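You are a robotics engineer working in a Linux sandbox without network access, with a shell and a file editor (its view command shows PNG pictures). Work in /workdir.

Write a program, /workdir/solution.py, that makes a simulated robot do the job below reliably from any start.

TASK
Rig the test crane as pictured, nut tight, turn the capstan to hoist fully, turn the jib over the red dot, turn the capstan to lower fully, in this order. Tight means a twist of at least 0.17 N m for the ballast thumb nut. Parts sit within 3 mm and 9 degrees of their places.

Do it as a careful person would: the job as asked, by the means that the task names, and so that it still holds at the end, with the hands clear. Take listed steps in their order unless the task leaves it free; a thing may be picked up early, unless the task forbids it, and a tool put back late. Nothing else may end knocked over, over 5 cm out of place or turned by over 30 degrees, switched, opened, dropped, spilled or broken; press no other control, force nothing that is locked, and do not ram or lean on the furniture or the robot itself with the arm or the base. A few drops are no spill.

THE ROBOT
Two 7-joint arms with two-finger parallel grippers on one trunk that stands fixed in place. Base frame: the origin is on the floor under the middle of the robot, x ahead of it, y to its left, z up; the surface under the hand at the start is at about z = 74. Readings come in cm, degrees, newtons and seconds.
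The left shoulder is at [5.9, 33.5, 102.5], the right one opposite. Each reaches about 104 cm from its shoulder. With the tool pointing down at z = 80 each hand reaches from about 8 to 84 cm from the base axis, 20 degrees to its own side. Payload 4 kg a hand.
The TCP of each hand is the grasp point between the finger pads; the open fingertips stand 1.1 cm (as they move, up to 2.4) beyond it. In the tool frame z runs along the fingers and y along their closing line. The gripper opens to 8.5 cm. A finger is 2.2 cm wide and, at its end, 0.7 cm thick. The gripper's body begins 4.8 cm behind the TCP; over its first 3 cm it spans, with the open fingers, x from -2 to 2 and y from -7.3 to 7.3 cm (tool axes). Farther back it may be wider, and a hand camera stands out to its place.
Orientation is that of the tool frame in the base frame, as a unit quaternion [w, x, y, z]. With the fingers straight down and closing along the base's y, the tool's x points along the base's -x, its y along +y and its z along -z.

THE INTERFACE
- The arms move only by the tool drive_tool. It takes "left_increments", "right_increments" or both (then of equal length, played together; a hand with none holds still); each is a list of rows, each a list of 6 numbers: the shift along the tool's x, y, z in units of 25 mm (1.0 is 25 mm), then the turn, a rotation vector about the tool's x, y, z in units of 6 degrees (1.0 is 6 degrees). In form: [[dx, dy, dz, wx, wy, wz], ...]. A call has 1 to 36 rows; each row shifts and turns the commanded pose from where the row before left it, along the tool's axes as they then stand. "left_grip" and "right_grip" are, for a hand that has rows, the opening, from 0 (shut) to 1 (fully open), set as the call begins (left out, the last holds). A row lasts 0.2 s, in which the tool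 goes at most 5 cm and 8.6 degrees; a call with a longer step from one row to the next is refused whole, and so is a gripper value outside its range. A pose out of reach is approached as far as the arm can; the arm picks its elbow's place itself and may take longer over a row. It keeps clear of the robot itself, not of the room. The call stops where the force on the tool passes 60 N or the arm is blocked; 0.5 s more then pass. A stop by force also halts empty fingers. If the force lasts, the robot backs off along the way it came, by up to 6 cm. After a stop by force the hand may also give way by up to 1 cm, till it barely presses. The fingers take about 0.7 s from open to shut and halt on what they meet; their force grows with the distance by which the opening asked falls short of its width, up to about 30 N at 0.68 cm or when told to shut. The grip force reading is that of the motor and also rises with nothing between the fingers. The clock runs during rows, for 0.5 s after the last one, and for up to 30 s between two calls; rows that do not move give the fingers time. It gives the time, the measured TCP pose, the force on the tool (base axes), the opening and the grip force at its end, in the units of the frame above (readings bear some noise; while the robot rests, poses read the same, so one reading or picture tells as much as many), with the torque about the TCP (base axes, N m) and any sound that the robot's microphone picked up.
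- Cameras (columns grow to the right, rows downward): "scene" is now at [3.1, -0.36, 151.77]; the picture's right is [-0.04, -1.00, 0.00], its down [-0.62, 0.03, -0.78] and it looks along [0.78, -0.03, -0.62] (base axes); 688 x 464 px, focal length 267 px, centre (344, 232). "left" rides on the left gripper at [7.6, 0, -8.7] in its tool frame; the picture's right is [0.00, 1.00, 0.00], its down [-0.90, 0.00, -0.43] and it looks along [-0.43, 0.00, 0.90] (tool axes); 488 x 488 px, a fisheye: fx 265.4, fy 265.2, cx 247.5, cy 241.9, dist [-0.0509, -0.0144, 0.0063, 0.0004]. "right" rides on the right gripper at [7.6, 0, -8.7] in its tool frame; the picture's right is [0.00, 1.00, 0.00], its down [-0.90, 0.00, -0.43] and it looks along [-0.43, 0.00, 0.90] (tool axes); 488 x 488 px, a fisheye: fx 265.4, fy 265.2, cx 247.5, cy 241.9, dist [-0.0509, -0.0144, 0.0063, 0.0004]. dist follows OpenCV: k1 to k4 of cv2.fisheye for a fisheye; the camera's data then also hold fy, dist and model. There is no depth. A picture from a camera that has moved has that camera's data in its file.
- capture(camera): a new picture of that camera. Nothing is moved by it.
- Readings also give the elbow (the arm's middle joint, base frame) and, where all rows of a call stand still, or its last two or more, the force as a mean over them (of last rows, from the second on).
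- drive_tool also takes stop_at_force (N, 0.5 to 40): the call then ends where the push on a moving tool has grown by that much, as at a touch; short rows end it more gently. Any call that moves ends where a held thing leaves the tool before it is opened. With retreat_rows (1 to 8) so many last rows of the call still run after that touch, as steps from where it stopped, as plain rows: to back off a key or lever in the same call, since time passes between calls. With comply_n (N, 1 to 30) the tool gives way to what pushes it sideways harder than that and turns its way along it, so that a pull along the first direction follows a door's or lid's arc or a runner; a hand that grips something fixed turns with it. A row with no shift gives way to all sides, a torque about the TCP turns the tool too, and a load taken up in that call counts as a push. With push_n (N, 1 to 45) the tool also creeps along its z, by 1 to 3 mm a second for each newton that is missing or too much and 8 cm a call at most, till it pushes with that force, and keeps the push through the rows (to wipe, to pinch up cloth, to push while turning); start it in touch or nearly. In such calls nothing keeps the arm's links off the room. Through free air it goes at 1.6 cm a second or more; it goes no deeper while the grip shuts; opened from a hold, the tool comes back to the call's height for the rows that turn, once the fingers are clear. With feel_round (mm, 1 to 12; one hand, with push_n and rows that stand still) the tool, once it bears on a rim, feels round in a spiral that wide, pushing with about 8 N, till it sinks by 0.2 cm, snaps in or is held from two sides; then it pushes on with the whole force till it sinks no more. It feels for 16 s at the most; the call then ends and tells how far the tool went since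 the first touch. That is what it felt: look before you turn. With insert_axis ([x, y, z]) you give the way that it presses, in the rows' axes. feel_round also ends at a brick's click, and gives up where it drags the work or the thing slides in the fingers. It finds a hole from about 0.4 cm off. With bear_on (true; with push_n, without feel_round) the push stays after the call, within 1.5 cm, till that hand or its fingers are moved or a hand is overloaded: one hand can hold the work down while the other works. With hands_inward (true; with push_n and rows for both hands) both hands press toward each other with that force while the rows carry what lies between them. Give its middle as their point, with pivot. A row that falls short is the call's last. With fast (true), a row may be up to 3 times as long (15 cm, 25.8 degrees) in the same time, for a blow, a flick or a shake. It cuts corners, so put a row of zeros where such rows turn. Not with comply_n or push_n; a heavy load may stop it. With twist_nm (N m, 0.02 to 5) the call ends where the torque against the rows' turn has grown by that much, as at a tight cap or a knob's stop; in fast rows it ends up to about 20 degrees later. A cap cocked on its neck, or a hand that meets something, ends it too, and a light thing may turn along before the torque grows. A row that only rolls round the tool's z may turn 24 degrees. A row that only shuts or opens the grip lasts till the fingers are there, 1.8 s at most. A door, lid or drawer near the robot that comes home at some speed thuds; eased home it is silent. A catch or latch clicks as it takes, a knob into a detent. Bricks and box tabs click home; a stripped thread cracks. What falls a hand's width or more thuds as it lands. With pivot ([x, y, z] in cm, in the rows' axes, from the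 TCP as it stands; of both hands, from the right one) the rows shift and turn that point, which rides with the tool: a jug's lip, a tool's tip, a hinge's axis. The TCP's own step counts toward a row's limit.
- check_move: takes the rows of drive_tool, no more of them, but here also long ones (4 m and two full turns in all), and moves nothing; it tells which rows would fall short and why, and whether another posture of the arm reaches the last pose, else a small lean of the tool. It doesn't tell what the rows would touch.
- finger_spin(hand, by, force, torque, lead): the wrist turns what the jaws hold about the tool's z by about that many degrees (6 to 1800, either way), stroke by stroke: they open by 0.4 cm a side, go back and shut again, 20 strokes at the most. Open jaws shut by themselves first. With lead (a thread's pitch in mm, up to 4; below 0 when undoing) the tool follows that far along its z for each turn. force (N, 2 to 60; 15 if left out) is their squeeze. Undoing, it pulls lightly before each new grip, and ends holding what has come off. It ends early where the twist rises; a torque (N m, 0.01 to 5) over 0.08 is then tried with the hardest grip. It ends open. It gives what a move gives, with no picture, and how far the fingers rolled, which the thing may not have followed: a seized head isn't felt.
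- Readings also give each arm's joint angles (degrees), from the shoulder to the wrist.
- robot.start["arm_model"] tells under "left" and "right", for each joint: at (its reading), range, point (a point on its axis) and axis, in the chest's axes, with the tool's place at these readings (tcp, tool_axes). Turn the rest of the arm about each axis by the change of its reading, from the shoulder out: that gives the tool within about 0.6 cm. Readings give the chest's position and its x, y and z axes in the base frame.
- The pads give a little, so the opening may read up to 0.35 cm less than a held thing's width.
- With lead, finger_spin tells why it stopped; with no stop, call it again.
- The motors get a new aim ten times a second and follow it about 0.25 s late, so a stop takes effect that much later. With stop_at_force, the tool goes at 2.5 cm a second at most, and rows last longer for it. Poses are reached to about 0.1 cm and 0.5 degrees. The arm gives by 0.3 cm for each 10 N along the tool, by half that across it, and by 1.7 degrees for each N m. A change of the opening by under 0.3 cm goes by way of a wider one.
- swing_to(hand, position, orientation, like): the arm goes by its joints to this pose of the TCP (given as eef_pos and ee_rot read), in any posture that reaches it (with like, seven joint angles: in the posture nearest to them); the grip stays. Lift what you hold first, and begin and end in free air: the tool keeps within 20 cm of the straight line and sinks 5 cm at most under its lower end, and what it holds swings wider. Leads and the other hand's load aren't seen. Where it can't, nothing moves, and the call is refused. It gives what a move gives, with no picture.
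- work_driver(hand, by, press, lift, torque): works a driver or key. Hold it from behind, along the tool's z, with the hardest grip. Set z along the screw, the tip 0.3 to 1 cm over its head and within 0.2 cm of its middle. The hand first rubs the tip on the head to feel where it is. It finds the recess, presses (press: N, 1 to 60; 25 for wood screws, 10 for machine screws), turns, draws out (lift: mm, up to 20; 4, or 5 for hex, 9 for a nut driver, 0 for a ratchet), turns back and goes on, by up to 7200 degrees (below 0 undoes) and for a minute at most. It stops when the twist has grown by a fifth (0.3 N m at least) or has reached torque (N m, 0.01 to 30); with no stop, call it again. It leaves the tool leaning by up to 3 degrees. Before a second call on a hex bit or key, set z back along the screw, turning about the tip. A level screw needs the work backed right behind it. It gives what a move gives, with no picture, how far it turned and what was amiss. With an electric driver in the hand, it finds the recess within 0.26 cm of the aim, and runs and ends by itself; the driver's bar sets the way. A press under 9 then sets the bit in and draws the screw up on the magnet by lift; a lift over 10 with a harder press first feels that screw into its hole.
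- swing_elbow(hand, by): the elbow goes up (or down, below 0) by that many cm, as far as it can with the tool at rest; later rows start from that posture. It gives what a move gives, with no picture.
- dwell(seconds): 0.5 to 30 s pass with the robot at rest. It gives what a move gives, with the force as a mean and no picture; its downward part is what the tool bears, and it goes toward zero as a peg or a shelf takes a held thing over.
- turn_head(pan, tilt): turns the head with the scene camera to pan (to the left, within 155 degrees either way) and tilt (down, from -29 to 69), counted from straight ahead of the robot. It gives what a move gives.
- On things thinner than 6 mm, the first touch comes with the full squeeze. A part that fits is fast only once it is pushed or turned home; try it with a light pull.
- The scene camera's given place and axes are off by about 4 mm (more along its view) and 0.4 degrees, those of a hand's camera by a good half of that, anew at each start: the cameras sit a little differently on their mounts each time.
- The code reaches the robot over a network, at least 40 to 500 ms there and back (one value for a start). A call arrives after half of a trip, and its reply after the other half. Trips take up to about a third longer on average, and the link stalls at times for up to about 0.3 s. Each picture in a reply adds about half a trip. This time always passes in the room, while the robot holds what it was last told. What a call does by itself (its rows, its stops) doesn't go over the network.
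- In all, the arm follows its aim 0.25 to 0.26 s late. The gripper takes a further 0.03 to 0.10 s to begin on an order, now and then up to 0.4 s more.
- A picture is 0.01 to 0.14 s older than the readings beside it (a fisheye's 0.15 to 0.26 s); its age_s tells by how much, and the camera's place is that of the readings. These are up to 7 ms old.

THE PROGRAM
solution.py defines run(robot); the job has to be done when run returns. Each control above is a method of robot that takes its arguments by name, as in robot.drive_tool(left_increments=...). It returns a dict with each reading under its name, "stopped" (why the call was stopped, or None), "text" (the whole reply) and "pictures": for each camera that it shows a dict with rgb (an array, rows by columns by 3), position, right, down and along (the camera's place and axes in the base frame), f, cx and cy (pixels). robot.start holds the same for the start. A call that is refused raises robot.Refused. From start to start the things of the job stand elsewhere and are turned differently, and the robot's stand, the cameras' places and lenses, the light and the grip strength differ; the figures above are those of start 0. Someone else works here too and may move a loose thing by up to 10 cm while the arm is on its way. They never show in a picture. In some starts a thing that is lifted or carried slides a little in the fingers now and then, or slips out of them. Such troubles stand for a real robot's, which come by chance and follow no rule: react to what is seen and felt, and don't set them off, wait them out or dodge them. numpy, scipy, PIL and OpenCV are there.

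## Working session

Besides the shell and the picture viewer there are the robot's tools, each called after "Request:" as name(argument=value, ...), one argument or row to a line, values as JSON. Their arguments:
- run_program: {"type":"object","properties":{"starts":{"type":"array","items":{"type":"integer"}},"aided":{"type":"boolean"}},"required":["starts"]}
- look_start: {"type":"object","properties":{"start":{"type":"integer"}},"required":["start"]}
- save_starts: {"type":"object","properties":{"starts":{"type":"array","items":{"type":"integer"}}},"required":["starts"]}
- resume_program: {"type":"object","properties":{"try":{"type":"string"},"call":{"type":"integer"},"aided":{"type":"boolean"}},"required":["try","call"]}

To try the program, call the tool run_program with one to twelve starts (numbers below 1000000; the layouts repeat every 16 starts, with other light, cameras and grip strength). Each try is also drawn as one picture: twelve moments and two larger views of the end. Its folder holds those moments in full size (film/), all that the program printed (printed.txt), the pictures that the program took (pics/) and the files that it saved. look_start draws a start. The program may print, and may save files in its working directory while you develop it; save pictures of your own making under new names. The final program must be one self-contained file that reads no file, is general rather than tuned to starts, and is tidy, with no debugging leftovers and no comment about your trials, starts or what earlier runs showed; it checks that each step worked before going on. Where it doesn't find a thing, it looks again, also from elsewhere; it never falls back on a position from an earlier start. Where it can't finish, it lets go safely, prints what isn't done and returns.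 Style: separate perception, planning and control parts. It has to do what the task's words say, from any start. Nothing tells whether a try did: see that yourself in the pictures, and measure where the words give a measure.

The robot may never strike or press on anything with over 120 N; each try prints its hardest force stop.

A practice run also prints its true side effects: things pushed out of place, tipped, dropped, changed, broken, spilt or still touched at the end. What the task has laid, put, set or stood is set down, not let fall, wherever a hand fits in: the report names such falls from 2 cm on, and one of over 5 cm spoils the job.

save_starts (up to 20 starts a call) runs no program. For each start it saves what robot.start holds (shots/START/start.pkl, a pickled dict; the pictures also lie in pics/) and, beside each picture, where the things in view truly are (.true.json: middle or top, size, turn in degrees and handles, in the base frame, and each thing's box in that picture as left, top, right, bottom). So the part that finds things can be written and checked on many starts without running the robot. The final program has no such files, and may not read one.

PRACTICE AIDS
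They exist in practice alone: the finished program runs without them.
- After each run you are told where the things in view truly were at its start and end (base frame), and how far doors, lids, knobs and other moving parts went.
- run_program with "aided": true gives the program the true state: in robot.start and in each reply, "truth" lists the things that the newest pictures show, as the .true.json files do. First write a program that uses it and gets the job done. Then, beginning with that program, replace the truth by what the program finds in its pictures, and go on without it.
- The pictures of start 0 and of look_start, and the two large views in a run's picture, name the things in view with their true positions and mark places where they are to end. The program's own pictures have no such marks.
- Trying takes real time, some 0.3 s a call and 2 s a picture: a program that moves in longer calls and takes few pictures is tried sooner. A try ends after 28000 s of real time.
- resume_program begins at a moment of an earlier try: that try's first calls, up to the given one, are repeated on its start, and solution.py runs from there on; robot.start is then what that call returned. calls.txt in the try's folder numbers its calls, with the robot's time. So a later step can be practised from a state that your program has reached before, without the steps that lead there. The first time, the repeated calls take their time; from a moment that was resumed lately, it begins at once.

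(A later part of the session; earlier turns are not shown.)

```bash
cd /workdir && cat src/e_plan.py
```

```text
# =============================================================================
# Planning: where the hands go, and by which way. A station is a pose of the tool as six numbers: the
# TCP's place, the tool's lean from plumb (a level rotation vector) and its yaw, which doesn't wrap.
# =============================================================================

DOWNWARD = np.diag([1.0, -1.0, -1.0])
CLEARANCE = 1.5
LOWEST_TRAVEL, HIGHEST_TRAVEL = TABLE + 5, TABLE + 38
MOST_LEAN = 66


@dataclass(frozen=True)
class Grip:
    """The point of a part that goes between the pads, its widths there along x and y, and how far the
    fingertips reach past that point."""
    centre: tuple
    widths: tuple
    depth: float


GRIPS = {
    SLAB: Grip((0, 0, 0.6), (3.0, 5.8), 0.4),
    NUT: Grip((0, 0, 1.02), (2.38, 2.38), 0.57),
    HOOD: Grip((0, 0, 1.22), (5.0, 2.5), 0.52),
    STACK: Grip((0, 0, 1.5), (1.28, 1.28), 0.5),
    CAB: Grip((0.06, 0, 2.0), (3.84, 2.66), 0.5),
    KNOB: Grip((0, 0, 0.9), (2.98, 2.98), 0.6),
}


@dataclass(frozen=True)
class Fitting:
    """A step of the rigging: the part, its home and the tool's yaw in the crane's frame, and how far
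    above its home the part meets its peg."""
    shape: Shape
    home: tuple
    yaw: float
    lead_in: float

    @property
    def part(self):
        return Thing(self.shape, pose(self.home))


FITTINGS = (
    Fitting(SLAB, (STUD[0], 0, 0.0), 90, 4.38),
    Fitting(SLAB, (STUD[0], 0, 1.2), 90, 3.18),
    Fitting(SLAB, (STUD[0], 0, 2.4), 90, 1.98),
    Fitting(NUT, (STUD[0], 0, 3.6), 180, 0.78),
    Fitting(HOOD, (2.0, 3.8, 0), 90, 0.74),
    Fitting(STACK, (3.25, 3.8, 2.45), 90, 0.75),
    Fitting(CAB, (2.7, -3.7, 0), -90, 0.72),
    Fitting(KNOB, (CAPSTAN[0], 0, 3.28), 180, 0.84),
)


def tool_at(station):
    return pose(station[:3], turn([*station[3:5], 0]) @ turn(Z * station[5]) @ DOWNWARD)


def station_of(tool, near):
    """The station of a tool's pose, with its yaw nearest to the one given."""
    lean = swing_onto(-Z, tool[:3, 2])
    return np.r_[tool[:3, 3], lean[:2], near + wrap(heading(turn(-lean) @ tool[:3, 0]) - near)]


def lean_of(station):
    return float(np.hypot(*station[3:5]))


def offset(station, shift=(0, 0, 0), yaw=0.0):
    return station + np.r_[shift, 0, 0, yaw]


def backed(station, distance):
    return offset(station, -distance * tool_at(station)[:3, 2])


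def swung(station, axis_point, angle):
    """The station carried round an upright axis."""
    rotation = turn(Z * angle)
    return np.r_[axis_point + rotation @ (station[:3] - axis_point), rotation[:2, :2] @ station[3:5],
                 station[5] + angle]


def between(start, goal, step, swing):
    """Evenly spaced stations after the start, up to the goal."""
    change = goal - start
    angle = np.hypot(lean_of(change), change[5]) * (1 + max(lean_of(start), lean_of(goal)) / 250)
    count = int(np.ceil(max(np.linalg.norm(change[:3]) / step, angle / swing, 1)))
    return [start + change * (i + 1) / count for i in range(count)]


def grip_frame(shape, yaw, pitch=0):
    """The tool's pose in the frame of a part that it holds, and the width between the pads."""
    grip = GRIPS[shape]
    width = grip.widths[int(abs(wrap(yaw, 180)) < 45)]
    rotation = turn(Z * yaw) @ DOWNWARD @ turn(Y * pitch)
    return pose(grip.centre + (grip.depth - fingertip(width)) * rotation[:, 2], rotation), width


def hand(*widths, held=None):
    """What moves with the tool, posed in its frame."""
    shapes = [*(gripper(round(float(width), 1)) for width in widths), WRIST]
    return [Thing(shape, np.eye(4)) for shape in shapes] + ([held] if held else [])


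class Limb:
    """What an arm can reach, judged from its lengths with the elbow up."""

    def __init__(self, shoulder):
        self.shoulder = shoulder

    def forearm(self, tool):
        """The forearm's direction, and the distance from shoulder to wrist."""
        reach = tool[:3, 3] - WRIST_BACK * tool[:3, 2] - self.shoulder
        span, along = np.linalg.norm(reach), unit(reach)
        elbow_side = Z + 0.25 * np.sign(self.shoulder[1]) * Y
        cosine = np.clip((span ** 2 + FOREARM ** 2 - UPPER_ARM ** 2) / (2 * span * FOREARM), -1, 1)
        return cosine * along - np.sqrt(1 - cosine ** 2) * unit(elbow_side - along * (along @ elbow_side)), span

    def easy_yaw(self, tool):
        """The yaw at which the last joint is in the middle of its range."""
        return heading(turn(swing_onto(tool[:3, 2], -Z)) @ self.forearm(tool)[0])

    def station(self, tool):
        return station_of(tool, self.easy_yaw(tool))

    def strain(self, station):
        """How awkward a station is for the arm; inf if it is out of reach."""
        tool = tool_at(station)
        forearm, span = self.forearm(tool)
        bend, roll = angle_between(forearm, tool[:3, 2]), abs(station[5] - self.easy_yaw(tool))
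        if not 27 < span < 71.5 or bend > 112 or roll > 166:
            return np.inf
        return float(ramp(span, 66, 71.5) + ramp(span, 34, 27) + 2 * ramp(bend, 35, 10) + ramp(bend, 100, 112)
                     + ramp(roll, 135, 166))


class Room:
    """The space in which one hand moves: all that it must not touch."""

    def __init__(self, world, other_hand, without=None):
        self.world = world
        self.things = [thing for thing in world.fixtures() + world.loose + other_hand if thing is not without]
        cloud = np.concatenate([apply(thing.pose, thing.shape.cloud) for thing in self.things + world.details()])
        self.cloud = cloud[np.argsort(cloud[:, 2])]

    def headroom(self, station, load):
        """How far the lowest point of what moves with the tool is above the surface under it."""
        tool = tool_at(station)
        corners = np.concatenate([apply(tool @ thing.pose, thing.shape.corners) for thing in load])
        return float((corners[:, 2] - self.world.ground(corners)).min())

    def is_free(self, station, load, margin, floor=TABLE):
        tool = tool_at(station)
        for thing in load:
            frame = tool @ thing.pose
            lowest = apply(frame, thing.shape.corners)[:, 2].min()
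            local = apply(inverse(frame), self.cloud[np.searchsorted(self.cloud[:, 2], lowest - 1.8 * margin):])
            local = local[thing.shape.bounds.contains(local, margin)]
            if lowest < floor or len(local) and any(part.contains(local, margin).any() for part in thing.shape.solids):
                return False
        return True

    def is_open(self, start, goal, load, margin, floor=TABLE):
        stations = between(start, goal, max(1.0, margin), 6)
        return all(self.is_free(station, load, margin, floor) for station in [goal, start, *stations[:-1]])

    def route(self, start, goal, bare, held=None):
        """The lowest way up from the start, across and down to the goal; None if there is none."""
        load = bare + ([held] if held else [])
        for height in np.arange(min(start[2], goal[2]), HIGHEST_TRAVEL, 1.5):
            across = [offset(end, Z * max(0, height - end[2])) for end in (start, goal)]
            if self.is_open(*across, load, CLEARANCE + self.world.doubt, LOWEST_TRAVEL):
                return [*across, goal] if self.is_open(across[1], goal, bare, 0.1) else None
        return None

    def shows(self, eye, target):
        sight = (target - eye)[None]
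        return all(thing.blocks(eye, sight)[0] > 0.88 for thing in self.things)


def viewpoints(limb, room, start, load, target, distance, slant, eyes=(), yaw=None):
    """Stations from which the hand's camera sees a target beside the fingers, best first. They keep away
    from the eyes that have looked already; a yaw, if given, is kept to as far as may be."""
    outward = heading(target - limb.shoulder)
    tilt_axis = turn(Z * outward) @ -Y
    found = []
    for lean, roll, side in itertools.product((0, 15, 30), range(-150, 151, 30), (-1, 1)):
        across = np.sin(np.radians(slant))
        sight = np.array([-0.64 * across, 0.77 * side * across, np.cos(np.radians(slant))])
        station = np.r_[0, 0, 0, lean * tilt_axis[:2], outward + roll]
        rotation = tool_at(station)[:3, :3]
        eye = target - distance * rotation @ sight
        station[:3] = eye - rotation @ NOMINAL_MOUNT[:3, 3]
        if all(np.linalg.norm(eye - old) > 0.5 * distance for old in eyes):
            effort = np.linalg.norm(station[:3] - start[:3]) / 50 + abs(station[5] - start[5]) / 150
            cost = (limb.strain(station) + lean / 30 + 2 * ramp(angle_between(eye - target, Z), slant, 0)
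                    + (effort if yaw is None else abs(station[5] - yaw) / 20))
            found.append((cost, station, eye))
    for cost, station, eye in sorted(found, key=lambda entry: entry[0]):
        if (np.isfinite(cost) and room.shows(eye, target)
                and room.is_free(station, load, CLEARANCE + room.world.doubt, LOWEST_TRAVEL)):
            yield station


@dataclass
class Grasp:
    """A hold on a lying part: the station, the part in the tool's frame, its width between the pads and
    the opening with which the fingers come down."""
    station: np.ndarray
    held: Thing
    width: float
    opening: float
    cost: float


def squared(part):
    """The same part; if it is round, with its x level."""
    if part.shape.period or not 3 < part.tilt < 177:
        return part
    axis = part.pose[:3, 2]
    level = unit(np.cross(Z, axis))
    return Thing(part.shape, pose(part.pose[:3, 3], np.array([level, np.cross(axis, level), axis]).T))


def grasps(options, limb, room):
    """Those holds that touch nothing else, best first. An option is a part, and a yaw and pitch in its frame."""
    found = []
    for part, yaw, pitch in options:
        frame, width = grip_frame(part.shape, yaw, pitch)
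        tool = part.pose @ frame
        if angle_between(tool[:3, 2], -Z) > MOST_LEAN or abs(tool[2, 1]) > 0.45:
            continue
        station = limb.station(tool)
        cost = limb.strain(station) + (lean_of(station) / 45) ** 2
        overlap = -GRIPS[part.shape].depth * tool[2, 2] + PAD_HALF_WIDTH * abs(tool[2, 0])
        for spare, tightness in ((2.2, 0), (1.4, 0.4), (0.8, 1.2)) if np.isfinite(cost) else ():
            opening = min(FULL_OPENING, width + spare)
            lift = max(0, 0.15 - room.headroom(station, hand(opening, width)))
            lifted = offset(station, Z * lift)
            if (lift < overlap and room.is_free(lifted, hand(width), 0.1)
                    and room.is_open(backed(lifted, 4), lifted, hand(opening), 0.1)):
                held = Thing(part.shape, inverse(tool_at(lifted)) @ part.pose)
                found.append(Grasp(lifted, held, width, opening, cost + tightness + 2 * lift))
                break
    return sorted(found, key=lambda grasp: grasp.cost)


def fitting_options(part, fitting):
    """The holds from which an upright part can be fitted: one for each way round in which it is the same."""
    plumb = part.moved(np.r_[0, 0, 0, swing_onto(part.pose[:3, 2], Z)])
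    return [(Thing(part.shape, plumb.pose @ pose(rotation=turn(Z * yaw))), fitting.yaw, 0)
            for yaw in range(0, 360, part.shape.period or 30)]


def fitting_strain(part, fitting, limb):
    """How awkward it is for an arm to take an upright part for its fitting."""
    tools = [twin.pose @ grip_frame(twin.shape, yaw)[0] for twin, yaw, _ in fitting_options(part, fitting)[:2]]
    return min(limb.strain(limb.station(tool)) for tool in tools) if part.shape.period else 0.0


def stages(world, without=None):
    """Free spots of the bare table in front of the site, which both hands reach."""
    spots = [apply(world.site.pose, (u, SITE.bounds.low[1] - gap, -DECK_HEIGHT))
             for gap, u in ((9, -12), (9, -3), (9, -21), (15, -8), (15, -17), (9, 6))]
    return [spot for spot in spots if (world.ground(spot + grid(5, 2.5)) == TABLE).all()
            and all(level_distance(spot, part.middle) > 8 for part in world.loose if part is not without)]


def placings(held, width, limb, room, spots, upright, ease):
    """Ways to set a held part down on one of the spots, upright or else on its side; best first. Each is
    its cost, the station and the part as it will lie. ease rates a lying part for the next hold."""
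    closing = held.pose[1, :3]
    if upright:
        ups = [Z, -Z] if held.shape is SLAB else [Z]
    else:
        side = np.cross(Z, closing)
        ups = [sign * unit(side if held.shape.period == 0 else side.round()) for sign in (-1, 1)]
    found = []
    for up in (up for up in ups if angle_between(held.pose[:3, :3] @ up, -Z) <= MOST_LEAN):
        for (rank, spot), yaw in itertools.product(enumerate(spots[:3]), range(0, 360, 30)):
            part = Thing(held.shape, laid(held.shape, turn(Z * yaw) @ turn(swing_onto(up, Z)), spot + Z, spot, TABLE))
            station = limb.station(part.pose @ inverse(held.pose))
            cost = limb.strain(station) + (lean_of(station) / 45) ** 2 + 0.2 * rank
            if np.isfinite(cost):
                roll = abs(station[5] - limb.easy_yaw(tool_at(station)))
                found.append((cost + roll / 300 + (ease(part) if upright else 0), station, part))
    for cost, station, part in sorted(found, key=lambda entry: entry[0]):
        drop = max(0, 0.05 - room.headroom(station, hand(width)))
        if np.isfinite(cost) and drop < 0.45 and room.is_free(offset(station, Z), hand(width + 1.5), 0.5):
            yield cost + 3 * drop, offset(station, Z * drop), part


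def relays(part, limb, room, spots, ease):
    """Pairs of a hold and a placing that bring a part to a spot, best first: upright if that can be done
    in one go, else on its side."""
    part = squared(part)
    options = itertools.product([part], range(0, 360, 90 if part.shape.period else 30), range(-180, 180, 10))
    holds = grasps(options, limb, room)
    for upright in (True, False):
        found = []
        for grasp in holds:
            placing = next(placings(grasp.held, grasp.width, limb, room, spots, upright, ease), None)
            if placing:
                found.append((grasp.cost + placing[0], grasp, placing[1]))
            if len(found) == 12:
                break
        yield from (entry[1:] for entry in sorted(found, key=lambda entry: entry[0]))


def hops():
    """Small level shifts, nearest first, with which a part feels for its peg."""
    return np.concatenate([radius * ring(count) for radius, count in ((0, 1), (0.1, 6), (0.2, 12))])


def search_cells(world):
    """Middles of the squares into which the table round the site and the board is cut for a search."""
    return [world.board.middle * (1, 1, 0) + (x, y, TABLE + 1)
            for x in np.arange(-32, 17, 16) for y in np.arange(-68, 29, 16)]
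```

```bash
cd /workdir && cat src/f_control.py
```

```text
# =============================================================================
# Control: the robot's moves, each checked against its readings.
# =============================================================================

GIVE = np.array([0.015, 0.015, 0.03])
PARK_POSTURES = {"left": [-5, 20, -30, 83, 9, 80, 0], "right": [-5, 19, -40, 84, 12, 80, 0]}


class Setback(Exception):
    """A step went wrong in a way that another attempt may mend."""


class Body:
    """The robot and its latest readings. clicks counts the parts heard to snap home."""

    def __init__(self, robot):
        self.robot, self.readings, self.clicks = robot, robot.start, 0

    def call(self, control, **arguments):
        try:
            reply = getattr(self.robot, control)(**arguments)
        except self.robot.Refused as refusal:
            raise Setback(f"{control} was refused ({refusal})") from None
        self.readings = {**self.readings, **reply}
        self.clicks += any(line.startswith("heard") and ("snap" in line or "click" in line)
                           for line in reply["text"].splitlines())
        return reply

    def look(self, pan, tilt):
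        self.call("turn_head", pan=pan, tilt=tilt)
        self.call("dwell", seconds=0.5)
        picture = self.call("capture", camera="scene")["pictures"]["scene"]
        axes = Rotation.from_matrix(np.transpose([picture["right"], picture["down"], picture["along"]]))
        return View(picture, pose(picture["position"], axes.as_matrix()), Mount(np.eye(4)))


class Arm:
    """One arm. held is the part in its fingers, posed in the tool's frame."""

    def __init__(self, body, side):
        self.body, self.side, self.mount = body, side, Mount(NOMINAL_MOUNT)
        self.held, self.held_width = None, 0.0
        model = body.readings["arm_model"][side]
        self.limb = Limb(np.add(body.readings["chest position"], model["point"][1]))
        self.roll_sense = -np.sign(np.dot(model["axis"][6], model["tool_axes"][2]))
        self.park = np.array([34, 42 * np.sign(self.limb.shoulder[1]), TABLE + 30, 0, 0, 0], float)
        self.park_joints = None

    def read(self, name):
        return np.array(self.body.readings[f"{self.side}_{name}"], float)

    @property
    def tool(self):
        return pose(self.read("eef_pos"), Rotation.from_quat(np.roll(self.read("ee_rot"), -1)).as_matrix())

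    @property
    def station(self):
        tool = self.tool
        return station_of(tool, self.limb.easy_yaw(tool) + self.roll_sense * self.read("joint angles")[6])

    @property
    def width(self):
        return float(self.read("gripper_width").clip(0, FULL_OPENING))

    def path(self, waypoints, step=4.5, swing=8.0, pause=True):
        """Stations through the waypoints; with a pause at each, so that no corner is cut."""
        stations = [self.station]
        for waypoint in waypoints:
            if np.abs(waypoint - stations[-1]).max() > 0.01:
                stations += between(stations[-1], waypoint, step, swing) + [waypoint] * pause
        return stations[1:] or stations

    def rows(self, stations):
        changes = (inverse(a) @ b for a, b in itertools.pairwise([self.tool, *map(tool_at, stations)]))
        return [np.r_[change[:3, 3] / 2.5, rotvec_of(change) / 6].round(5).tolist() for change in changes]

    def can_follow(self, waypoints):
        rows = self.rows(self.path(waypoints, 20, 40, pause=False))
        try:
            return "every row is in reach" in self.body.call("check_move", **{f"{self.side}_increments": rows})["text"]
        except Setback:
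            return False

    def drive(self, stations, opening=None, **options):
        """Go through the stations. True if a touch or twist that the options wait for ended the move."""
        rows = self.rows(stations)
        if opening is not None:
            options[f"{self.side}_grip"] = float(np.clip(opening / FULL_OPENING, 0, 1))
        for first in range(0, len(rows), 36):
            stopped = self.body.call("drive_tool", **{f"{self.side}_increments": rows[first:first + 36]},
                                     **options)["stopped"]
            if self.held and (self.width < self.held_width - 0.7 or "left the tool" in (stopped or "")):
                name, self.held = self.held.shape.name, None
                raise Setback(f"the {name} slipped out of the {self.side} hand")
            if stopped and ("stop_at_force" in options or "twist_nm" in options):
                return True
            if stopped:
                raise Setback(f"the {self.side} arm was stopped ({stopped})")
        return False

    def is_at(self, station, distance, angle):
        error = difference(tool_at(station), self.tool)
        return np.linalg.norm(error[:3]) < distance and np.linalg.norm(error[3:]) < angle

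    def travel(self, way, opening=None):
        """Follow a route. Its way down starts afresh from where the tool has really come to."""
        for leg in (way[:-1], way[-1:]):
            if opening is not None or not self.is_at(leg[-1], 0.2, 1) or len(leg) > 1:
                self.drive(self.path(leg), opening)
            if not self.is_at(leg[-1], 2, 5):
                raise Setback(f"the {self.side} hand fell short of its aim")
            opening = None

    def settle(self, station, tolerance=0.05):
        """Go to a station close by, and trim the pose till it is exact across the tool."""
        self.drive(self.path([station]))
        for _ in range(3):
            error = station - self.station
            if np.hypot(*error[:2]) < tolerance and np.abs(error[3:]).max() < 0.6:
                break
            self.drive([self.station + 0.6 * error])

    def feel(self, station, force=4.0, step=0.2):
        """Go slowly toward a station. True if the tool touched something on the way."""
        return self.drive(self.path([station], step, 3, pause=False), stop_at_force=force)

    def ease(self):
        """Give way to what pushes the tool, till next to no force is left."""
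        self.drive([offset(self.station, GIVE * self.read("contact_force"))])

    def press(self, force):
        self.drive([self.station] * 4, push_n=force)
        self.ease()

    def set_fingers(self, opening):
        self.drive([self.station], opening)

    def grip(self, held, width):
        self.set_fingers(0)
        if abs(self.width - width) > 0.45:
            self.set_fingers(width + 1.5)
            raise Setback(f"the {self.side} hand didn't get a proper hold of the {held.shape.name}")
        self.held, self.held_width = held, self.width

    def release(self, spare):
        self.held = None
        self.set_fingers(self.width + spare)

    def withdraw(self, distance):
        self.drive(self.path([backed(self.station, distance)], 2.0))

    def spin(self, angle, pitch, torque):
        """Screw on what is between the jaws. True once it bears the torque."""
        reply = self.body.call("finger_spin", hand=self.side, by=angle, lead=pitch, torque=torque)
        return "torque asked for" in reply["text"]

    def look(self):
        picture = self.body.call("capture", camera=self.side)["pictures"][self.side]
        return View(picture, self.tool, self.mount, self.width)

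    def rise_clear(self):
        """From a pose high over the table: up, and back toward the trunk, before anything is known."""
        high = offset(self.station, Z * max(0, TABLE + 35 - self.station[2]))
        self.drive(self.path([high, np.r_[self.park[:2], high[2:]]]))

    def reset_posture(self):
        """Swing to the parking pose in the usual posture, unless the arm is there in that posture."""
        if self.park_joints is None or np.abs(self.read("joint angles") - self.park_joints).max() > 35:
            orientation = np.roll(Rotation.from_matrix(tool_at(self.park)[:3, :3]).as_quat(), 1)
            self.body.call("swing_to", hand=self.side, position=self.park[:3].tolist(),
                           orientation=orientation.tolist(), like=PARK_POSTURES[self.side])
            self.park_joints = self.read("joint angles")


class Bench:
    """Both arms at the table: moves that keep clear of all that is known. One arm works at a time."""

    def __init__(self, robot):
        self.body = Body(robot)
        self.left, self.right = Arm(self.body, "left"), Arm(self.body, "right")
        self.world, self.working = None, None

    def room(self, arm, without=None):
        other = self.left if arm is self.right else self.right
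        return Room(self.world, [Thing(thing.shape, other.tool) for thing in hand(other.width)], without)

    def use(self, arm):
        if self.working is not arm:
            self.park()
        self.working = arm

    def park(self):
        arm = self.working
        if arm:
            way = self.room(arm).route(arm.station, arm.park, hand(arm.width), arm.held)
            if not way:
                raise Setback(f"the {arm.side} hand has no free way back")
            arm.travel(way)
            self.working = None
            arm.reset_posture()

    def way(self, arm, goal, opening=None, onward=()):
        """A free way to the goal that the arm can follow, as well as the waypoints after it; or None."""
        self.use(arm)
        way = self.room(arm).route(arm.station, goal, hand(arm.width, opening or arm.width), arm.held)
        return way if way and arm.can_follow([*way, *onward]) else None

    def go(self, arm, goal, opening=None):
        way = self.way(arm, goal, opening)
        if not way:
            raise Setback(f"the {arm.side} hand has no free way to its aim")
        arm.travel(way, opening)

    def views(self, arm, target, count, distance, slant=26, yaw=None):
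        """Up to so many pictures of a target, from different sides."""
        self.use(arm)
        opening, views = None if arm.held else 1.0, []
        for _ in range(count):
            stations = viewpoints(arm.limb, self.room(arm), arm.station, hand(opening or arm.width, held=arm.held),
                                  target, distance, slant, [view.eye for view in views], yaw)
            way = next(filter(None, (self.way(arm, station, opening) for station in itertools.islice(stations, 8))),
                       None)
            if not way:
                break
            arm.travel(way, opening)
            views.append(arm.look())
        return views

    def set_down(self, arm, station):
        """Lower the held part at a station till the table bears it, and let go."""
        self.go(arm, offset(station, 2.5 * Z))
        if not arm.feel(offset(station, -1.5 * Z), 3.0):
            raise Setback(f"the {arm.held.shape.name} didn't meet the table")
        self.world.loose.append(Thing(arm.held.shape, arm.tool @ arm.held.pose))
        arm.release(1.5)
        arm.withdraw(4.5)

    def empty_hand(self):
        """Lift the working hand clear. A part that is fast stays where it is; one that isn't is set down."""
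        arm = self.working
        if not arm:
            return
        if arm.held and arm.feel(offset(arm.station, 1.2 * Z), 5.0):
            arm.release(0.8)
        if not arm.held:
            arm.withdraw(3)
            return
        for upright in (True, False):
            options = placings(arm.held, arm.width, arm.limb, self.room(arm), stages(self.world), upright, lambda _: 0)
            for _, station, _ in itertools.islice(options, 8):
                if self.way(arm, offset(station, 2.5 * Z), onward=[station]):
                    return self.set_down(arm, station)
        raise Setback(f"there is no place to set the {arm.held.shape.name} down")

    def persist(self, step, attempts):
        """Run a step, given the attempt's number, till it meets no setback."""
        for attempt in range(attempts):
            try:
                if attempt:
                    self.empty_hand()
                return step(attempt)
            except Setback as setback:
                print(f"Setback: {setback}.")
                if attempt == attempts - 1:
                    raise
```

```bash
cd /workdir && cat src/g_job.py
```

```text
# =============================================================================
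# The job: finding the crane, fetching and fitting the parts, and working the crane.
# =============================================================================

CLOSE_UP, OVERVIEW = 20, 28
NUT_PITCH_MM, NUT_TORQUE = 1.0, 0.25
CAPSTAN_TRAVEL, HOOK_LOWERED, HOOK_HOISTED = 300, -1.92, 5.93


def find_fixtures(bench):
    """With both arms out of the way, find the crane, the dot, the board and the leaflet from the head."""
    for arm in (bench.left, bench.right):
        arm.rise_clear()
        arm.reset_posture()
    for pan, tilt in ((0, 48), (-12, 40), (12, 55), (-30, 48), (30, 48)):
        bench.world = find_world(bench.body.look(pan, tilt)) or bench.world
        if bench.world and bench.world.leaflet:
            return
    if not bench.world:
        raise Setback("the crane, its red dot or the parts board doesn't show")


def calibrate(bench):
    """Measure the fixtures exactly, and with them how the cameras sit on the hands."""
    world, left, right = bench.world, bench.left, bench.right
    views = []
    for yaw, distance in ((0, 30), (-90, 24), (90, 26), (160, 21)):
        views += bench.views(right, apply(world.crane.pose, (-4, 0, 4)), 2, distance, yaw=yaw)
    if len(views) < 4:
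        raise Setback("the right hand can't look at the crane")
    crane = refind(world.crane, views[:1], [], 2, 2).thing
    crane, = adjust([crane], [slack(0.6, 0.01, 0.03, 1)], views, [], (8, 6, 4, 3, 2, 2), right.mount)
    if judge(crane, views, []).rim < 0.4:
        raise Setback("the crane doesn't show clearly")
    world.crane, world.site = crane, Thing(SITE, crane.pose)
    world.dot = refind(world.dot, views, [crane], 2, 0).thing

    views = [view for yaw in (-70, 70) for view in bench.views(left, world.board.middle + Z, 2, 30, yaw=yaw)]
    if len(views) < 2:
        raise Setback("the left hand can't look at the board")
    board = refind(world.board, views[:1], [crane], 2, 2).thing
    world.board, _ = adjust([board, crane], [slack(0.6, 0.01, 0.03, 1), slack(0.03, 0.01, 0.03, 0.1)],
                            views, [], (8, 6, 4, 3, 2, 2), left.mount)
    if world.leaflet:
        foot = apply(world.leaflet.pose, (LEAFLET.bounds.low[0] - 3, 0, 3))
        match = refind(world.leaflet, bench.views(left, foot, 1, 32, 40) + views, [crane], 3, 4)
        world.leaflet = match.thing if match.rim > 0.3 else world.leaflet
    world.doubt = 0.0


def check_crane(bench, views):
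    """Measure the crane again in these views; if it isn't there, find it from the head."""
    world = bench.world
    match = refind(world.crane, views, [], 1.5, 6) if views else None
    if match and match.rim > 0.3 and match.colour > 0.6:
        return world.move_crane(match.thing.pose)
    bench.empty_hand()
    found = find_fixture(world.crane.shape, bench.body.look(0, 48), world.crane.pose[2, 3], [])
    if found and level_distance(found.middle, world.crane.middle) > 1.5:
        world.move_crane(found.pose)
    raise Setback("the crane doesn't show where it stood")


class Fetcher:
    """Finds the loose parts and brings them into the right hand."""

    def __init__(self, bench):
        self.bench, self.world = bench, bench.world
        self.last_seen, self.mistaken = self.world.board.middle, []

    def missing(self):
        """The shapes of the parts that are neither fitted nor known to lie somewhere."""
        shapes = [fitting.shape for fitting in FITTINGS[len(self.world.fitted):]]
        for part in self.world.loose:
            if part.shape in shapes:
                shapes.remove(part.shape)
        return shapes

    def arms_for(self, spot):
        """Both arms, the better one for a spot first: the right one as far as it reaches with ease."""
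        arms = [self.bench.right, self.bench.left]
        right, left = (level_distance(spot, arm.limb.shoulder) for arm in arms)
        return arms if right < max(66, left) else arms[::-1]

    def search(self, is_done, slant):
        """Look over the table, outward from where a part was last seen."""
        bench, cells, cell = self.bench, search_cells(self.world), np.r_[self.last_seen[:2], TABLE + 1]

        def nearer_arm(spot):
            return min((bench.left, bench.right), key=lambda arm: level_distance(spot, arm.limb.shoulder))

        while cells and not is_done():
            cell[2] = self.world.ground(cell + 9 * Z)[0] + 1
            for view in bench.views(nearer_arm(cell), cell, 1, OVERVIEW, slant):
                self.world.loose += [part for part in scan(view, cell, 13, self.world, self.missing())
                                     if sum(level_distance(part.middle, spot) < 1.5 for spot in self.mistaken) < 2]
            cells.sort(key=lambda spot: level_distance(spot, self.last_seen) + 0.2 * level_distance(spot, cell)
                       + 10 * (nearer_arm(spot) is not bench.working))
            cell = cells.pop(0)

    def find(self, shape):
        """The nearest loose part of that shape. If none is known it is searched for, at last also where
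        another part was seen that looks like it."""
        def known():
            return [part for part in self.world.loose if part.shape is shape]

        for slant in (26, 40, 15):
            self.search(known, slant)
            if known():
                return min(known(), key=lambda part: level_distance(part.middle, self.bench.right.limb.shoulder))
            self.world.loose = [part for part in self.world.loose if part.shape not in lookalikes(shape)]
            self.mistaken = []
        raise LookupError(f"the {shape.name} is nowhere to be seen")

    def inspect(self, arm, part):
        """The part as it shows from close by, and those views; no views if the arm can't look at it."""
        world, self.last_seen = self.world, part.middle
        views = self.bench.views(arm, part.middle, 2, CLOSE_UP)
        if not views:
            return part, views
        world.loose.remove(part)
        match = recognise(lookalikes(part.shape), views, part.middle, world, world.fixtures() + world.loose, [part])
        if not is_convincing(match):
            self.mistaken.append(part.middle)
            raise Setback(f"the {part.shape.name} isn't where it was seen")
        world.loose.append(match.thing)
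        if match.thing.shape is not part.shape:
            raise Setback(f"what was taken for the {part.shape.name} is the {match.thing.shape.name}")
        return match.thing, views

    def pick(self, arm, part, grasp, onward=()):
        """Take the part with this hold. False if the arm has no way to it, or none onward."""
        way = self.bench.way(arm, backed(grasp.station, 4), grasp.opening, [grasp.station, *onward])
        if not way:
            return False
        arm.travel(way, grasp.opening)
        self.world.loose.remove(part)
        view, others = arm.look(), self.world.fixtures() + self.world.loose
        match = judge(adjust([part], [slack(0.1, 0.03, 0.3, 1)], [view], others, (3, 2))[0], [view], others)
        if match.shown > 0.4 and (match.colour < 0.3 or match.rim < 0.2):
            raise Setback(f"the {part.shape.name} has been moved")
        arm.settle(backed(grasp.station, 3), 0.1)
        if arm.feel(grasp.station, 4.0, 0.4) and not arm.is_at(grasp.station, 0.35, 3):
            raise Setback(f"the fingers met something on their way to the {part.shape.name}")
        miss = apply(inverse(arm.tool), grasp.station[:3]) * (1, 0, 1)
        arm.grip(Thing(part.shape, shifted(grasp.held.pose, miss)), grasp.width)
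        return True

    def take(self, part, fitting):
        """Take a part for its fitting, if it stands upright and the right hand can get at it."""
        arm = self.bench.right
        if part.tilt > 8 or not self.world.lies_level(part):
            return False
        holds = grasps(fitting_options(part, fitting), arm.limb, self.bench.room(arm, part))
        return any(self.pick(arm, part, grasp) for grasp in holds[:6])

    def relay(self, arm, part, fitting):
        """Move a part to a free spot near the right hand, standing it up on the way."""
        plans = relays(part, arm.limb, self.bench.room(arm, part), stages(self.world, part),
                       lambda placed: fitting_strain(placed, fitting, self.bench.right.limb))
        for grasp, placing in itertools.islice(plans, 24):
            if self.pick(arm, part, grasp, [offset(grasp.station, 7 * Z), offset(placing, 7 * Z), placing]):
                try:
                    self.bench.set_down(arm, placing)
                finally:
                    self.last_seen = arm.station[:3]
                return True
        return False

    def fetch(self, fitting):
        """Ends with the part in the right hand, held as its fitting needs it."""
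        for _ in range(4):
            part = self.find(fitting.shape)
            for arm in self.arms_for(part.middle):
                part, views = self.inspect(arm, part)
                if views and arm is self.bench.right and self.take(part, fitting):
                    return
                if views and self.relay(arm, part, fitting):
                    break
            else:
                self.bench.park()
                raise Setback(f"neither hand can get at the {fitting.shape.name}")
        raise Setback(f"the {fitting.shape.name} won't stand upright")


def nominal_hold(fitting):
    """The part in the tool's frame when it is held just as planned, and its width between the pads."""
    frame, width = grip_frame(fitting.shape, fitting.yaw)
    return Thing(fitting.shape, inverse(frame)), width


class Fitter:
    """Puts parts on the crane with the right hand."""

    def __init__(self, bench, fetcher):
        self.bench, self.world, self.arm, self.fetcher = bench, bench.world, bench.right, fetcher

    def seat(self, fitting, held):
        """The station at which a part so held is at its home."""
        return self.arm.limb.station(self.world.on_crane(fitting.part).pose @ inverse(held.pose))

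    def peg_top(self, fitting):
        return self.world.on_crane(fitting.part).pose[:3, 3] + Z * (fitting.lead_in + 0.5)

    def check_hold(self, view, planned):
        """See how the part sits in the fingers; if it has slid far, it has to be taken afresh."""
        match = fit_held(planned, view, [self.world.crane])
        view.in_front.append(Thing(planned.shape, view.carrier @ match.thing.pose))
        self.arm.held = match.thing
        slid = np.linalg.norm(match.thing.middle - planned.middle)
        tipped = angle_between(match.thing.pose[:3, 2], planned.pose[:3, 2])
        if match.rim < 0.25 or slid > 0.5 or tipped > 7:
            raise Setback(f"the {planned.shape.name} has slid in the fingers")

    def line_up(self, fitting):
        """Bring the held part over its peg, by what the camera shows of both."""
        planned = self.arm.held
        views = self.bench.views(self.arm, self.peg_top(fitting), 1, CLOSE_UP + 2,
                                 yaw=self.seat(fitting, planned)[5])
        for view in views:
            self.check_hold(view, planned)
        check_crane(self.bench, views)
        self.bench.go(self.arm, offset(self.seat(fitting, self.arm.held), Z * (fitting.lead_in + 1.2)))
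        self.check_hold(self.arm.look(), planned)

    def lower(self, seat, force=4.0):
        """Lower the part straight down till it bears. Gives its height over its home."""
        station = self.arm.station
        self.arm.feel(np.r_[station[:2], seat[2] - 0.4, station[3:]], force)
        return self.arm.station[2] - seat[2]

    def slide_home(self, fitting, seat):
        """Work a slab that has found the stud down over the pins."""
        for yaw in (0, 0, 1.5, -1.5, 3, -3, 5, -5):
            self.arm.ease()
            station = self.arm.station
            self.arm.drive([np.r_[station[:3] + 0.25 * Z, seat[3:5], seat[5] + yaw]])
            if self.lower(seat, 6.0) < 0.25:
                return True
        return False

    def start_thread(self, fitting, seat):
        """Give the nut half a turn on the stud; it has caught if it then resists a light pull."""
        arm = self.arm
        axis, start = apply(arm.tool, arm.held.pose[:3, 3]), arm.station
        arm.drive([swung(start, axis, -angle) for angle in np.arange(7.5, 181, 7.5)], push_n=3)
        arm.ease()
        if arm.feel(offset(arm.station, 0.45 * Z), 3.0, 0.1):
            return True
        arm.drive(arm.path([offset(arm.station, 0.3 * Z), offset(start, 0.6 * Z)]))
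        return False

    def press_home(self, fitting, seat):
        """Press the part, harder once it gives, till it clicks or is down at its home."""
        clicks = self.bench.body.clicks
        for force in (7, 12, 18):
            self.arm.press(force)
            gap = self.arm.station[2] - seat[2]
            if self.bench.body.clicks > clicks or gap > fitting.lead_in - 0.12:
                break
        return gap < 0.3

    def engage(self, fitting, seat):
        """Lower the part from over its peg. True if it went on."""
        gap = self.lower(seat)
        if fitting.shape is SLAB:
            return gap < 0.25 or gap < fitting.lead_in - 0.4 and self.slide_home(fitting, seat)
        if fitting.shape is NUT:
            return gap < fitting.lead_in - 0.06 and self.start_thread(fitting, seat)
        return self.press_home(fitting, seat)

    def insert(self, fitting):
        """Feel for the peg, in small hops round where it was seen."""
        seat = self.seat(fitting, self.arm.held)
        for hop in hops():
            over = offset(seat, hop + Z * (fitting.lead_in + 0.35))
            if self.arm.station[2] < over[2]:
                self.arm.drive(self.arm.path([np.r_[self.arm.station[:2], over[2], self.arm.station[3:]]], 1.0))
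            self.arm.settle(over)
            if self.engage(fitting, seat):
                return
        raise Setback(f"the {fitting.shape.name} didn't find its peg")

    def retake(self, fitting, gap):
        """Grip a part that sits on its peg, and go on with it."""
        held, width = nominal_hold(fitting)
        seat = self.seat(fitting, held)
        self.bench.go(self.arm, offset(seat, Z * (gap + 4)), width + 1.0)
        self.arm.settle(offset(seat, Z * (gap + 3)))
        self.arm.feel(offset(seat, Z * gap))
        self.arm.grip(held, width)
        if fitting.shape is NUT and gap < fitting.lead_in - 0.3:
            return
        if not self.engage(fitting, seat):
            self.insert(fitting)

    def tighten(self, fitting):
        """Run the nut down with the fingers and make it tight."""
        arm, (held, _) = self.arm, nominal_hold(fitting)
        seat = self.seat(fitting, held)
        for turns in range(0, 12, 2):
            arm.settle(offset(seat, Z * max(0, 0.4 - turns * NUT_PITCH_MM / 10)))
            if arm.spin(720, NUT_PITCH_MM, NUT_TORQUE):
                return
        raise Setback("the thumb nut doesn't get tight")

    def gap_on_peg(self, fitting):
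        """How far above its home the part is seen to sit on its peg; None if it isn't there."""
        views = self.bench.views(self.arm, self.peg_top(fitting), 2, CLOSE_UP)
        if not views:
            raise Setback("the right hand can't look at the crane")
        home = self.world.on_crane(fitting.part)
        for view in views:
            view.in_front.append(home)
        check_crane(self.bench, views)
        for view in views:
            view.in_front.remove(home)
        match = fit_on_peg(fitting.part, fitting.lead_in, views, self.world)
        error = match.thing.middle - self.world.on_crane(fitting.part).middle
        there = match.colour > 0.45 and match.rim > 0.35 and np.hypot(*error[:2]) < 0.4 and error[2] > -0.35
        return error[2] if there else None

    def fit(self, fitting, attempt):
        """One attempt at a step of the rigging; a later one first looks whether the part is on already."""
        gap = self.gap_on_peg(fitting) if attempt else None
        if gap is None:
            self.bench.persist(lambda _: self.fetcher.fetch(fitting), 10)
            try:
                self.line_up(fitting)
                self.insert(fitting)
            finally:
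                self.fetcher.last_seen = self.arm.station[:3]
        else:
            self.retake(fitting, gap)
        self.arm.release(0.8)
        if fitting.shape is NUT:
            self.tighten(fitting)
        self.arm.withdraw(4.5)
        gap = self.gap_on_peg(fitting)
        if gap is None or gap > 0.3:
            raise Setback(f"the {fitting.shape.name} doesn't sit at its home")
        self.world.add_fitted(fitting.part)


class Operator:
    """Works the rigged crane with the right hand."""

    def __init__(self, bench):
        self.bench, self.world, self.arm = bench, bench.world, bench.right

    def look_over(self):
        """Measure the crane and the dot again."""
        world = self.world
        views = self.bench.views(self.arm, apply(world.crane.pose, (-2, 0, 5.5)), 2, CLOSE_UP + 4)
        check_crane(self.bench, views)
        match = refind(world.dot, views, [world.crane, Thing(TRACKS, world.site.pose)], 0.6, 0)
        if match.shown > 0.5 and match.rim > 0.5:
            world.dot = match.thing

    def hook_height(self):
        middle = apply(self.world.crane.pose, (JIB_REACH, 0, (HOOK_LOWERED + HOOK_HOISTED) / 2))
        for distance in (24, 30):
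            views = self.bench.views(self.arm, middle, 2, distance, 50)
            height = hook_height(views, self.world) if views else None
            if height is not None:
                return height
        raise Setback("the hook block doesn't show")

    def come_down(self, station, opening):
        """Bring the open fingers down round something on the crane."""
        self.bench.go(self.arm, offset(station, 4 * Z), opening)
        self.arm.settle(offset(station, 2.5 * Z))
        if self.arm.feel(station, 4.0, 0.4):
            raise Setback("the fingers met the crane")
        self.arm.settle(station)

    def turn_capstan(self, sense, angle):
        """Turn the knob with a light grip, stroke by stroke, up to its stop, which is about that far off."""
        arm, knob = self.arm, FITTINGS[-1]
        held, width = nominal_hold(knob)
        middle = arm.limb.station(self.world.on_crane(knob.part).pose @ inverse(held.pose))
        middle[5] = arm.limb.easy_yaw(tool_at(middle))
        while angle > -30:
            stroke = min(180, angle + 30)
            start = offset(middle, yaw=-sense * stroke / 2)
            self.come_down(start, width + 1.2)
            arm.set_fingers(width - 0.22)
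            if arm.width < width - 0.15:
                raise Setback("the fingers missed the capstan knob")
            arm.ease()
            brisk, start = float(np.clip(angle - 20, 0, stroke)), arm.station
            stopped = brisk > 0 and arm.drive(between(start, offset(start, yaw=sense * brisk), 1, 6), twist_nm=0.15)
            if not stopped and brisk < stroke:
                stopped = arm.drive(between(arm.station, offset(start, yaw=sense * stroke), 1, 1.5), twist_nm=0.07)
            angle -= abs(arm.station[5] - start[5]) if stopped else stroke
            arm.release(1.0)
            arm.withdraw(3)
            if stopped:
                return angle < 20
        return True

    def wind(self, end):
        """Turn the capstan till the hook block is at this end of its travel. Clockwise hoists."""
        sense, at_stop = -1 if end == HOOK_HOISTED else 1, False
        for _ in range(5):
            self.look_over()
            angle = sense * (self.hook_height() - end) / (HOOK_HOISTED - HOOK_LOWERED) * CAPSTAN_TRAVEL
            if at_stop and angle < 18:
                return
            at_stop = self.turn_capstan(sense, max(angle, 0))
        raise Setback("the hook block doesn't come to the end of its travel")

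    def slew(self, tolerance):
        """Turn the jib, by the ballast, till it stands over the red dot."""
        arm, world = self.arm, self.world
        for _ in range(4):
            self.look_over()
            pivot = world.crane.pose[:3, 3]
            angle = wrap(heading(world.dot.middle - pivot) - heading(world.crane.pose[:3, 0]))
            if abs(angle) < tolerance:
                return
            ballast, (_, width) = world.on_crane(FITTINGS[1].part), grip_frame(SLAB, 0)
            stations = [arm.limb.station(ballast.pose @ grip_frame(SLAB, yaw)[0]) for yaw in (0, 180)]
            self.come_down(min(stations, key=lambda station: arm.limb.strain(station)
                               + arm.limb.strain(swung(station, pivot, angle))), width + 1.6)
            arm.grip(Thing(SLAB, inverse(arm.tool) @ ballast.pose), width)
            arm.ease()
            start, turns = arm.station, np.linspace(0, angle, 2 + int(abs(angle) / 3))[1:]
            arm.drive([swung(start, pivot, part) for part in turns], stop_at_force=15)
            world.move_crane(nudged(world.crane.pose, np.r_[0, 0, 0, 0, 0, arm.station[5] - start[5]]))
            arm.release(1.4)
            arm.withdraw(5)
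        raise Setback("the jib doesn't come over the red dot")


def job(bench):
    """Do the job; gives the name of each step before it is begun."""
    yield "finding the crane"
    bench.persist(lambda _: find_fixtures(bench), 2)
    bench.persist(lambda _: calibrate(bench), 3)
    fetcher = Fetcher(bench)
    bench.persist(lambda _: fetcher.search(lambda: not fetcher.missing(), 26), 3)
    fitter = Fitter(bench, fetcher)
    for fitting in FITTINGS:
        yield f"fitting the {fitting.shape.name}"
        bench.persist(functools.partial(fitter.fit, fitting), 6)
    operator = Operator(bench)
    yield "hoisting"
    bench.persist(lambda _: operator.wind(HOOK_HOISTED), 3)
    yield "turning the jib"
    bench.persist(lambda _: operator.slew(2.0), 3)
    yield "lowering"
    bench.persist(lambda _: operator.wind(HOOK_LOWERED), 3)
    bench.persist(lambda _: operator.slew(5.0), 3)


def run(robot):
    bench, step = Bench(robot), None
    try:
        for step in job(bench):
            print(f"Now {step}.")
        print("The crane is rigged and tested.")
    except (Setback, LookupError) as trouble:
        print(f"Not done: {step} and all after it, since {trouble}.")
    try:
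        bench.persist(lambda attempt: bench.park() if attempt or not (bench.working and bench.working.held)
                      else (bench.empty_hand(), bench.park()), 3)
    except Setback:
        print("A hand could not be brought clear.")
```

```bash
cd /workdir && cat dev/lib.py dev/geo.py; ls dev runs shots/0 shots/0/pics runs/011_start4 | head -200; python -m pyflakes solution.py 2>&1 | head
```

```text
import sys,time,glob,json,pickle
sys.path.insert(0,'/workdir/dev')
for _f in sorted(glob.glob('/workdir/src/[a-g]_*.py')): exec(compile(open(_f).read(),_f,'exec'))
import geo
def cam_frame(c): return pose(c['position'],geo.axes(c).T)
def mkview(d,mount=None):
    if d.get('model')!='fisheye': return View(d,cam_frame(d),Mount(np.eye(4)))
    return View(d,cam_frame(d)@inverse(NOMINAL_MOUNT),mount or Mount(NOMINAL_MOUNT),d.get('width',8.5))
def T_(t): return t['things'] if isinstance(t,dict) else t
NAMES={SLAB:'ballast slab',NUT:'ballast thumb nut',HOOD:'engine hood',STACK:'exhaust stack',CAB:'crane cab',KNOB:'capstan knob'}
def draw(view,things,crop=None,N=488,others=()):
    im=(view.image*255).astype(np.uint8);k=1;c=np.zeros(2)
    if crop is not None:
        uv=view.project(crop.corners);c=(uv.min(0)+uv.max(0))/2;h=(uv.max(0)-uv.min(0)).max()/2*1.2+8;k=N/2/h
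        A=np.array([[k,0,N/2-k*c[0]],[0,k,N/2-k*c[1]]]);im=cv2.warpAffine(im,A,(N,N),flags=cv2.INTER_CUBIC);c=A[:,2]
    im=np.ascontiguousarray(im)
    for t in things:
        p=view.outline(t.shape,t.pose[None],[o for o in others if o is not t])[1]
        for a in view.project(p): cv2.circle(im,tuple(int(x) for x in np.round((a*k+c)*8)),5 if crop is None else 8,(255,0,255),-1,cv2.LINE_AA,3)
    return im
import numpy as np, cv2, pickle
from PIL import Image
def load(p): return pickle.load(open(p,'rb'))
def axes(c):
    M=np.array([c['right'],c['down'],c['along']],float)
    u,_,v=np.linalg.svd(M); return u@v
def project(c,P):
    P=np.asarray(P,float); q=(P-c['position'])@axes(c).T
    if c.get('model')=='fisheye':
        r=np.hypot(q[...,0],q[...,1])+1e-12; th=np.arctan2(r,q[...,2]); k=c['dist']; t2=th*th
        d=th*(1+t2*(k[0]+t2*(k[1]+t2*(k[2]+t2*k[3]))))/r
        return np.stack([c['f']*d*q[...,0]+c['cx'],c['fy']*d*q[...,1]+c['cy']],-1)
    return np.stack([c['f']*q[...,0]/q[...,2]+c['cx'],c['f']*q[...,1]/q[...,2]+c['cy']],-1)
def ray(c,uv):
    uv=np.asarray(uv,float); x=(uv[...,0]-c['cx'])/c['f']; y=(uv[...,1]-c['cy'])/c.get('fy',c['f'])
    if c.get('model')=='fisheye':
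        d=np.hypot(x,y)+1e-12; th=d.copy(); k=c['dist']
        for _ in range(12):
            t2=th*th; th=d/(1+t2*(k[0]+t2*(k[1]+t2*(k[2]+t2*k[3]))))
        q=np.stack([np.sin(th)*x/d,np.sin(th)*y/d,np.cos(th)],-1)
    else:
        q=np.stack([x,y,np.ones_like(x)],-1); q/=np.linalg.norm(q,axis=-1,keepdims=True)
    return q@axes(c)
def onz(c,uv,z):
    d=ray(c,uv); return c['position']+d*((z-c['position'][2])/d[...,2])[...,None]
def tri(cs,uvs):
    A=np.zeros((3,3));b=np.zeros(3)
    for c,uv in zip(cs,uvs):
        d=ray(c,uv);M=np.eye(3)-np.outer(d,d);A+=M;b+=M@c['position']
    P=np.linalg.solve(A,b)
    return P,[float(np.linalg.norm(project(c,P)-uv)) for c,uv in zip(cs,uvs)]
def sample(c,P,interp=cv2.INTER_CUBIC):
    uv=project(c,P).astype(np.float32)
    return cv2.remap(c['rgb'],uv[...,0],uv[...,1],interp)
def ortho(c,cx,cy,z,half,n=600,grid=1.0,hy=None):
    """top view: x up, y left"""
    hy=hy or half; m=int(n*hy/half)
    xs=cx+half-(np.arange(n)+.5)*2*half/n; ys=cy+hy-(np.arange(m)+.5)*2*hy/m
    X,Y=np.meshgrid(xs,ys,indexing='ij')
    im=sample(c,np.stack([X,Y,np.full_like(X,z)],-1)).copy()
    if grid:
        for x in np.arange(np.ceil((cx-half)/grid)*grid,cx+half,grid):
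            r=int((cx+half-x)*n/2/half); cv2.line(im,(0,r),(12,r),(255,0,255),1); cv2.putText(im,'%g'%round(x,2),(13,r+4),0,.4,(255,0,255),1)
            for y in np.arange(np.ceil((cy-hy)/grid)*grid,cy+hy,grid):
                cc=int((cy+hy-y)*n/2/half); cv2.circle(im,(cc,r),1,(255,0,255),-1)
        for y in np.arange(np.ceil((cy-hy)/grid)*grid,cy+hy,grid):
            cc=int((cy+hy-y)*n/2/half); cv2.line(im,(cc,0),(cc,12),(255,0,255),1); cv2.putText(im,'%g'%round(y,2),(cc-10,24),0,.4,(255,0,255),1)
    return im
def look(c,T,half,n=500,up=(0,0,1)):
    """pinhole view toward T, half = half width in cm at T"""
    T=np.array(T,float); a=T-c['position']; a/=np.linalg.norm(a)
    r=np.cross(a,up); r/=np.linalg.norm(r); d=np.cross(a,r)
    s=(np.arange(n)+.5)/n*2*half-half
    P=T+s[None,:,None]*r+s[:,None,None]*d
    return sample(c,P)
def sheet(ims,cols,path='pics/a.png',labels=None):
    h=max(i.shape[0] for i in ims);w=max(i.shape[1] for i in ims);rows=-(-len(ims)//cols)
    W=np.zeros((rows*h,cols*w,3),np.uint8)
    for k,i in enumerate(ims):
        i=np.ascontiguousarray(i).copy()
        if labels: cv2.putText(i,str(labels[k]),(4,i.shape[0]-6),0,.5,(255,0,255),1)
        W[k//cols*h:k//cols*h+i.shape[0],k%cols*w:k%cols*w+i.shape[1]]=i
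    Image.fromarray(W).save(path)
dev:
V.pkl
arm0.py
base.py
cal_core.py
cal_crane.py
cal_parts.py
cal_site.py
colstat.py
e1.py
e2.py
e3.py
e4.py
e5.py
e6.py
e6lib.py
e7.py
geo.py
lib.py
show.py
store.pkl
t_cal.py
t_scan.py
t_scene.py
tmp.py

runs:
002_start1
003_start0
004_start0
005_start0
006_start0
007_start10
007_start11
007_start13
007_start2
007_start4
007_start7
007_start8
007_start9
008_start4
009_start4
009_start6
010_start4
011_start20
011_start36
011_start4
011_start52

runs/011_start4:
L2_over.pkl
L3_over.pkl
L4_over.pkl
L6_over.pkl
R0_done.pkl
R0_hover.pkl
R0_hover2.pkl
R0_over.pkl
R1_done.pkl
R1_hover.pkl
R1_hover2.pkl
R1_over.pkl
R2_done.pkl
R2_hover.pkl
R2_hover2.pkl
R2_over.pkl
R3_done.pkl
R3_hover.pkl
R3_hover2.pkl
R3_over.pkl
R4_done.pkl
R4_hover.pkl
R4_hover2.pkl
R4_over.pkl
R5_done.pkl
R5_hover.pkl
R5_hover2.pkl
R5_over.pkl
R6_done.pkl
R6_hover.pkl
R6_hover2.pkl
R6_over.pkl
R7_hover.pkl
R7_hover2.pkl
R7_over.pkl
calls.txt
cap0.pkl
cap1.pkl
cap2.pkl
cap3.pkl
cap4.pkl
cap5.pkl
cap6.pkl
cap_rel.pkl
end.pkl
film
film.png
low1.pkl
low2.pkl
low3.pkl
low4.pkl
low5.pkl
low6.pkl
n0.pkl
n1.pkl
pics
printed.txt
roll0.pkl
roll1.pkl
roll2.pkl
s0.pkl
s1.pkl
s2.pkl
s3.pkl
s4.pkl
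s5.pkl
s6.pkl
scene.pkl
slew10.pkl
slew100.pkl
slew130.pkl
slew40.pkl
slew70.pkl
slew_rel.pkl
solution.py
t4.pkl
t4_10.pkl
t4_15.pkl
t4_20.pkl
t4_28.pkl
t4_5.pkl
t5.pkl
t5_10.pkl
t5_15.pkl
t5_20.pkl
t5_28.pkl
t5_5.pkl
t6.pkl
t6_10.pkl
t6_15.pkl
t6_20.pkl
t6_28.pkl
t6_5.pkl
t7.pkl
t7_10.pkl
t7_15.pkl
t7_20.pkl
t7_28.pkl
t7_5.pkl

shots/0:
pics
start.pkl

shots/0/pics:
000_left.json
000_left.png
000_left.true.json
000_right.json
000_right.png
000_right.true.json
000_scene.json
000_scene.png
000_scene.true.json
python3.13: No module named pyflakes
```

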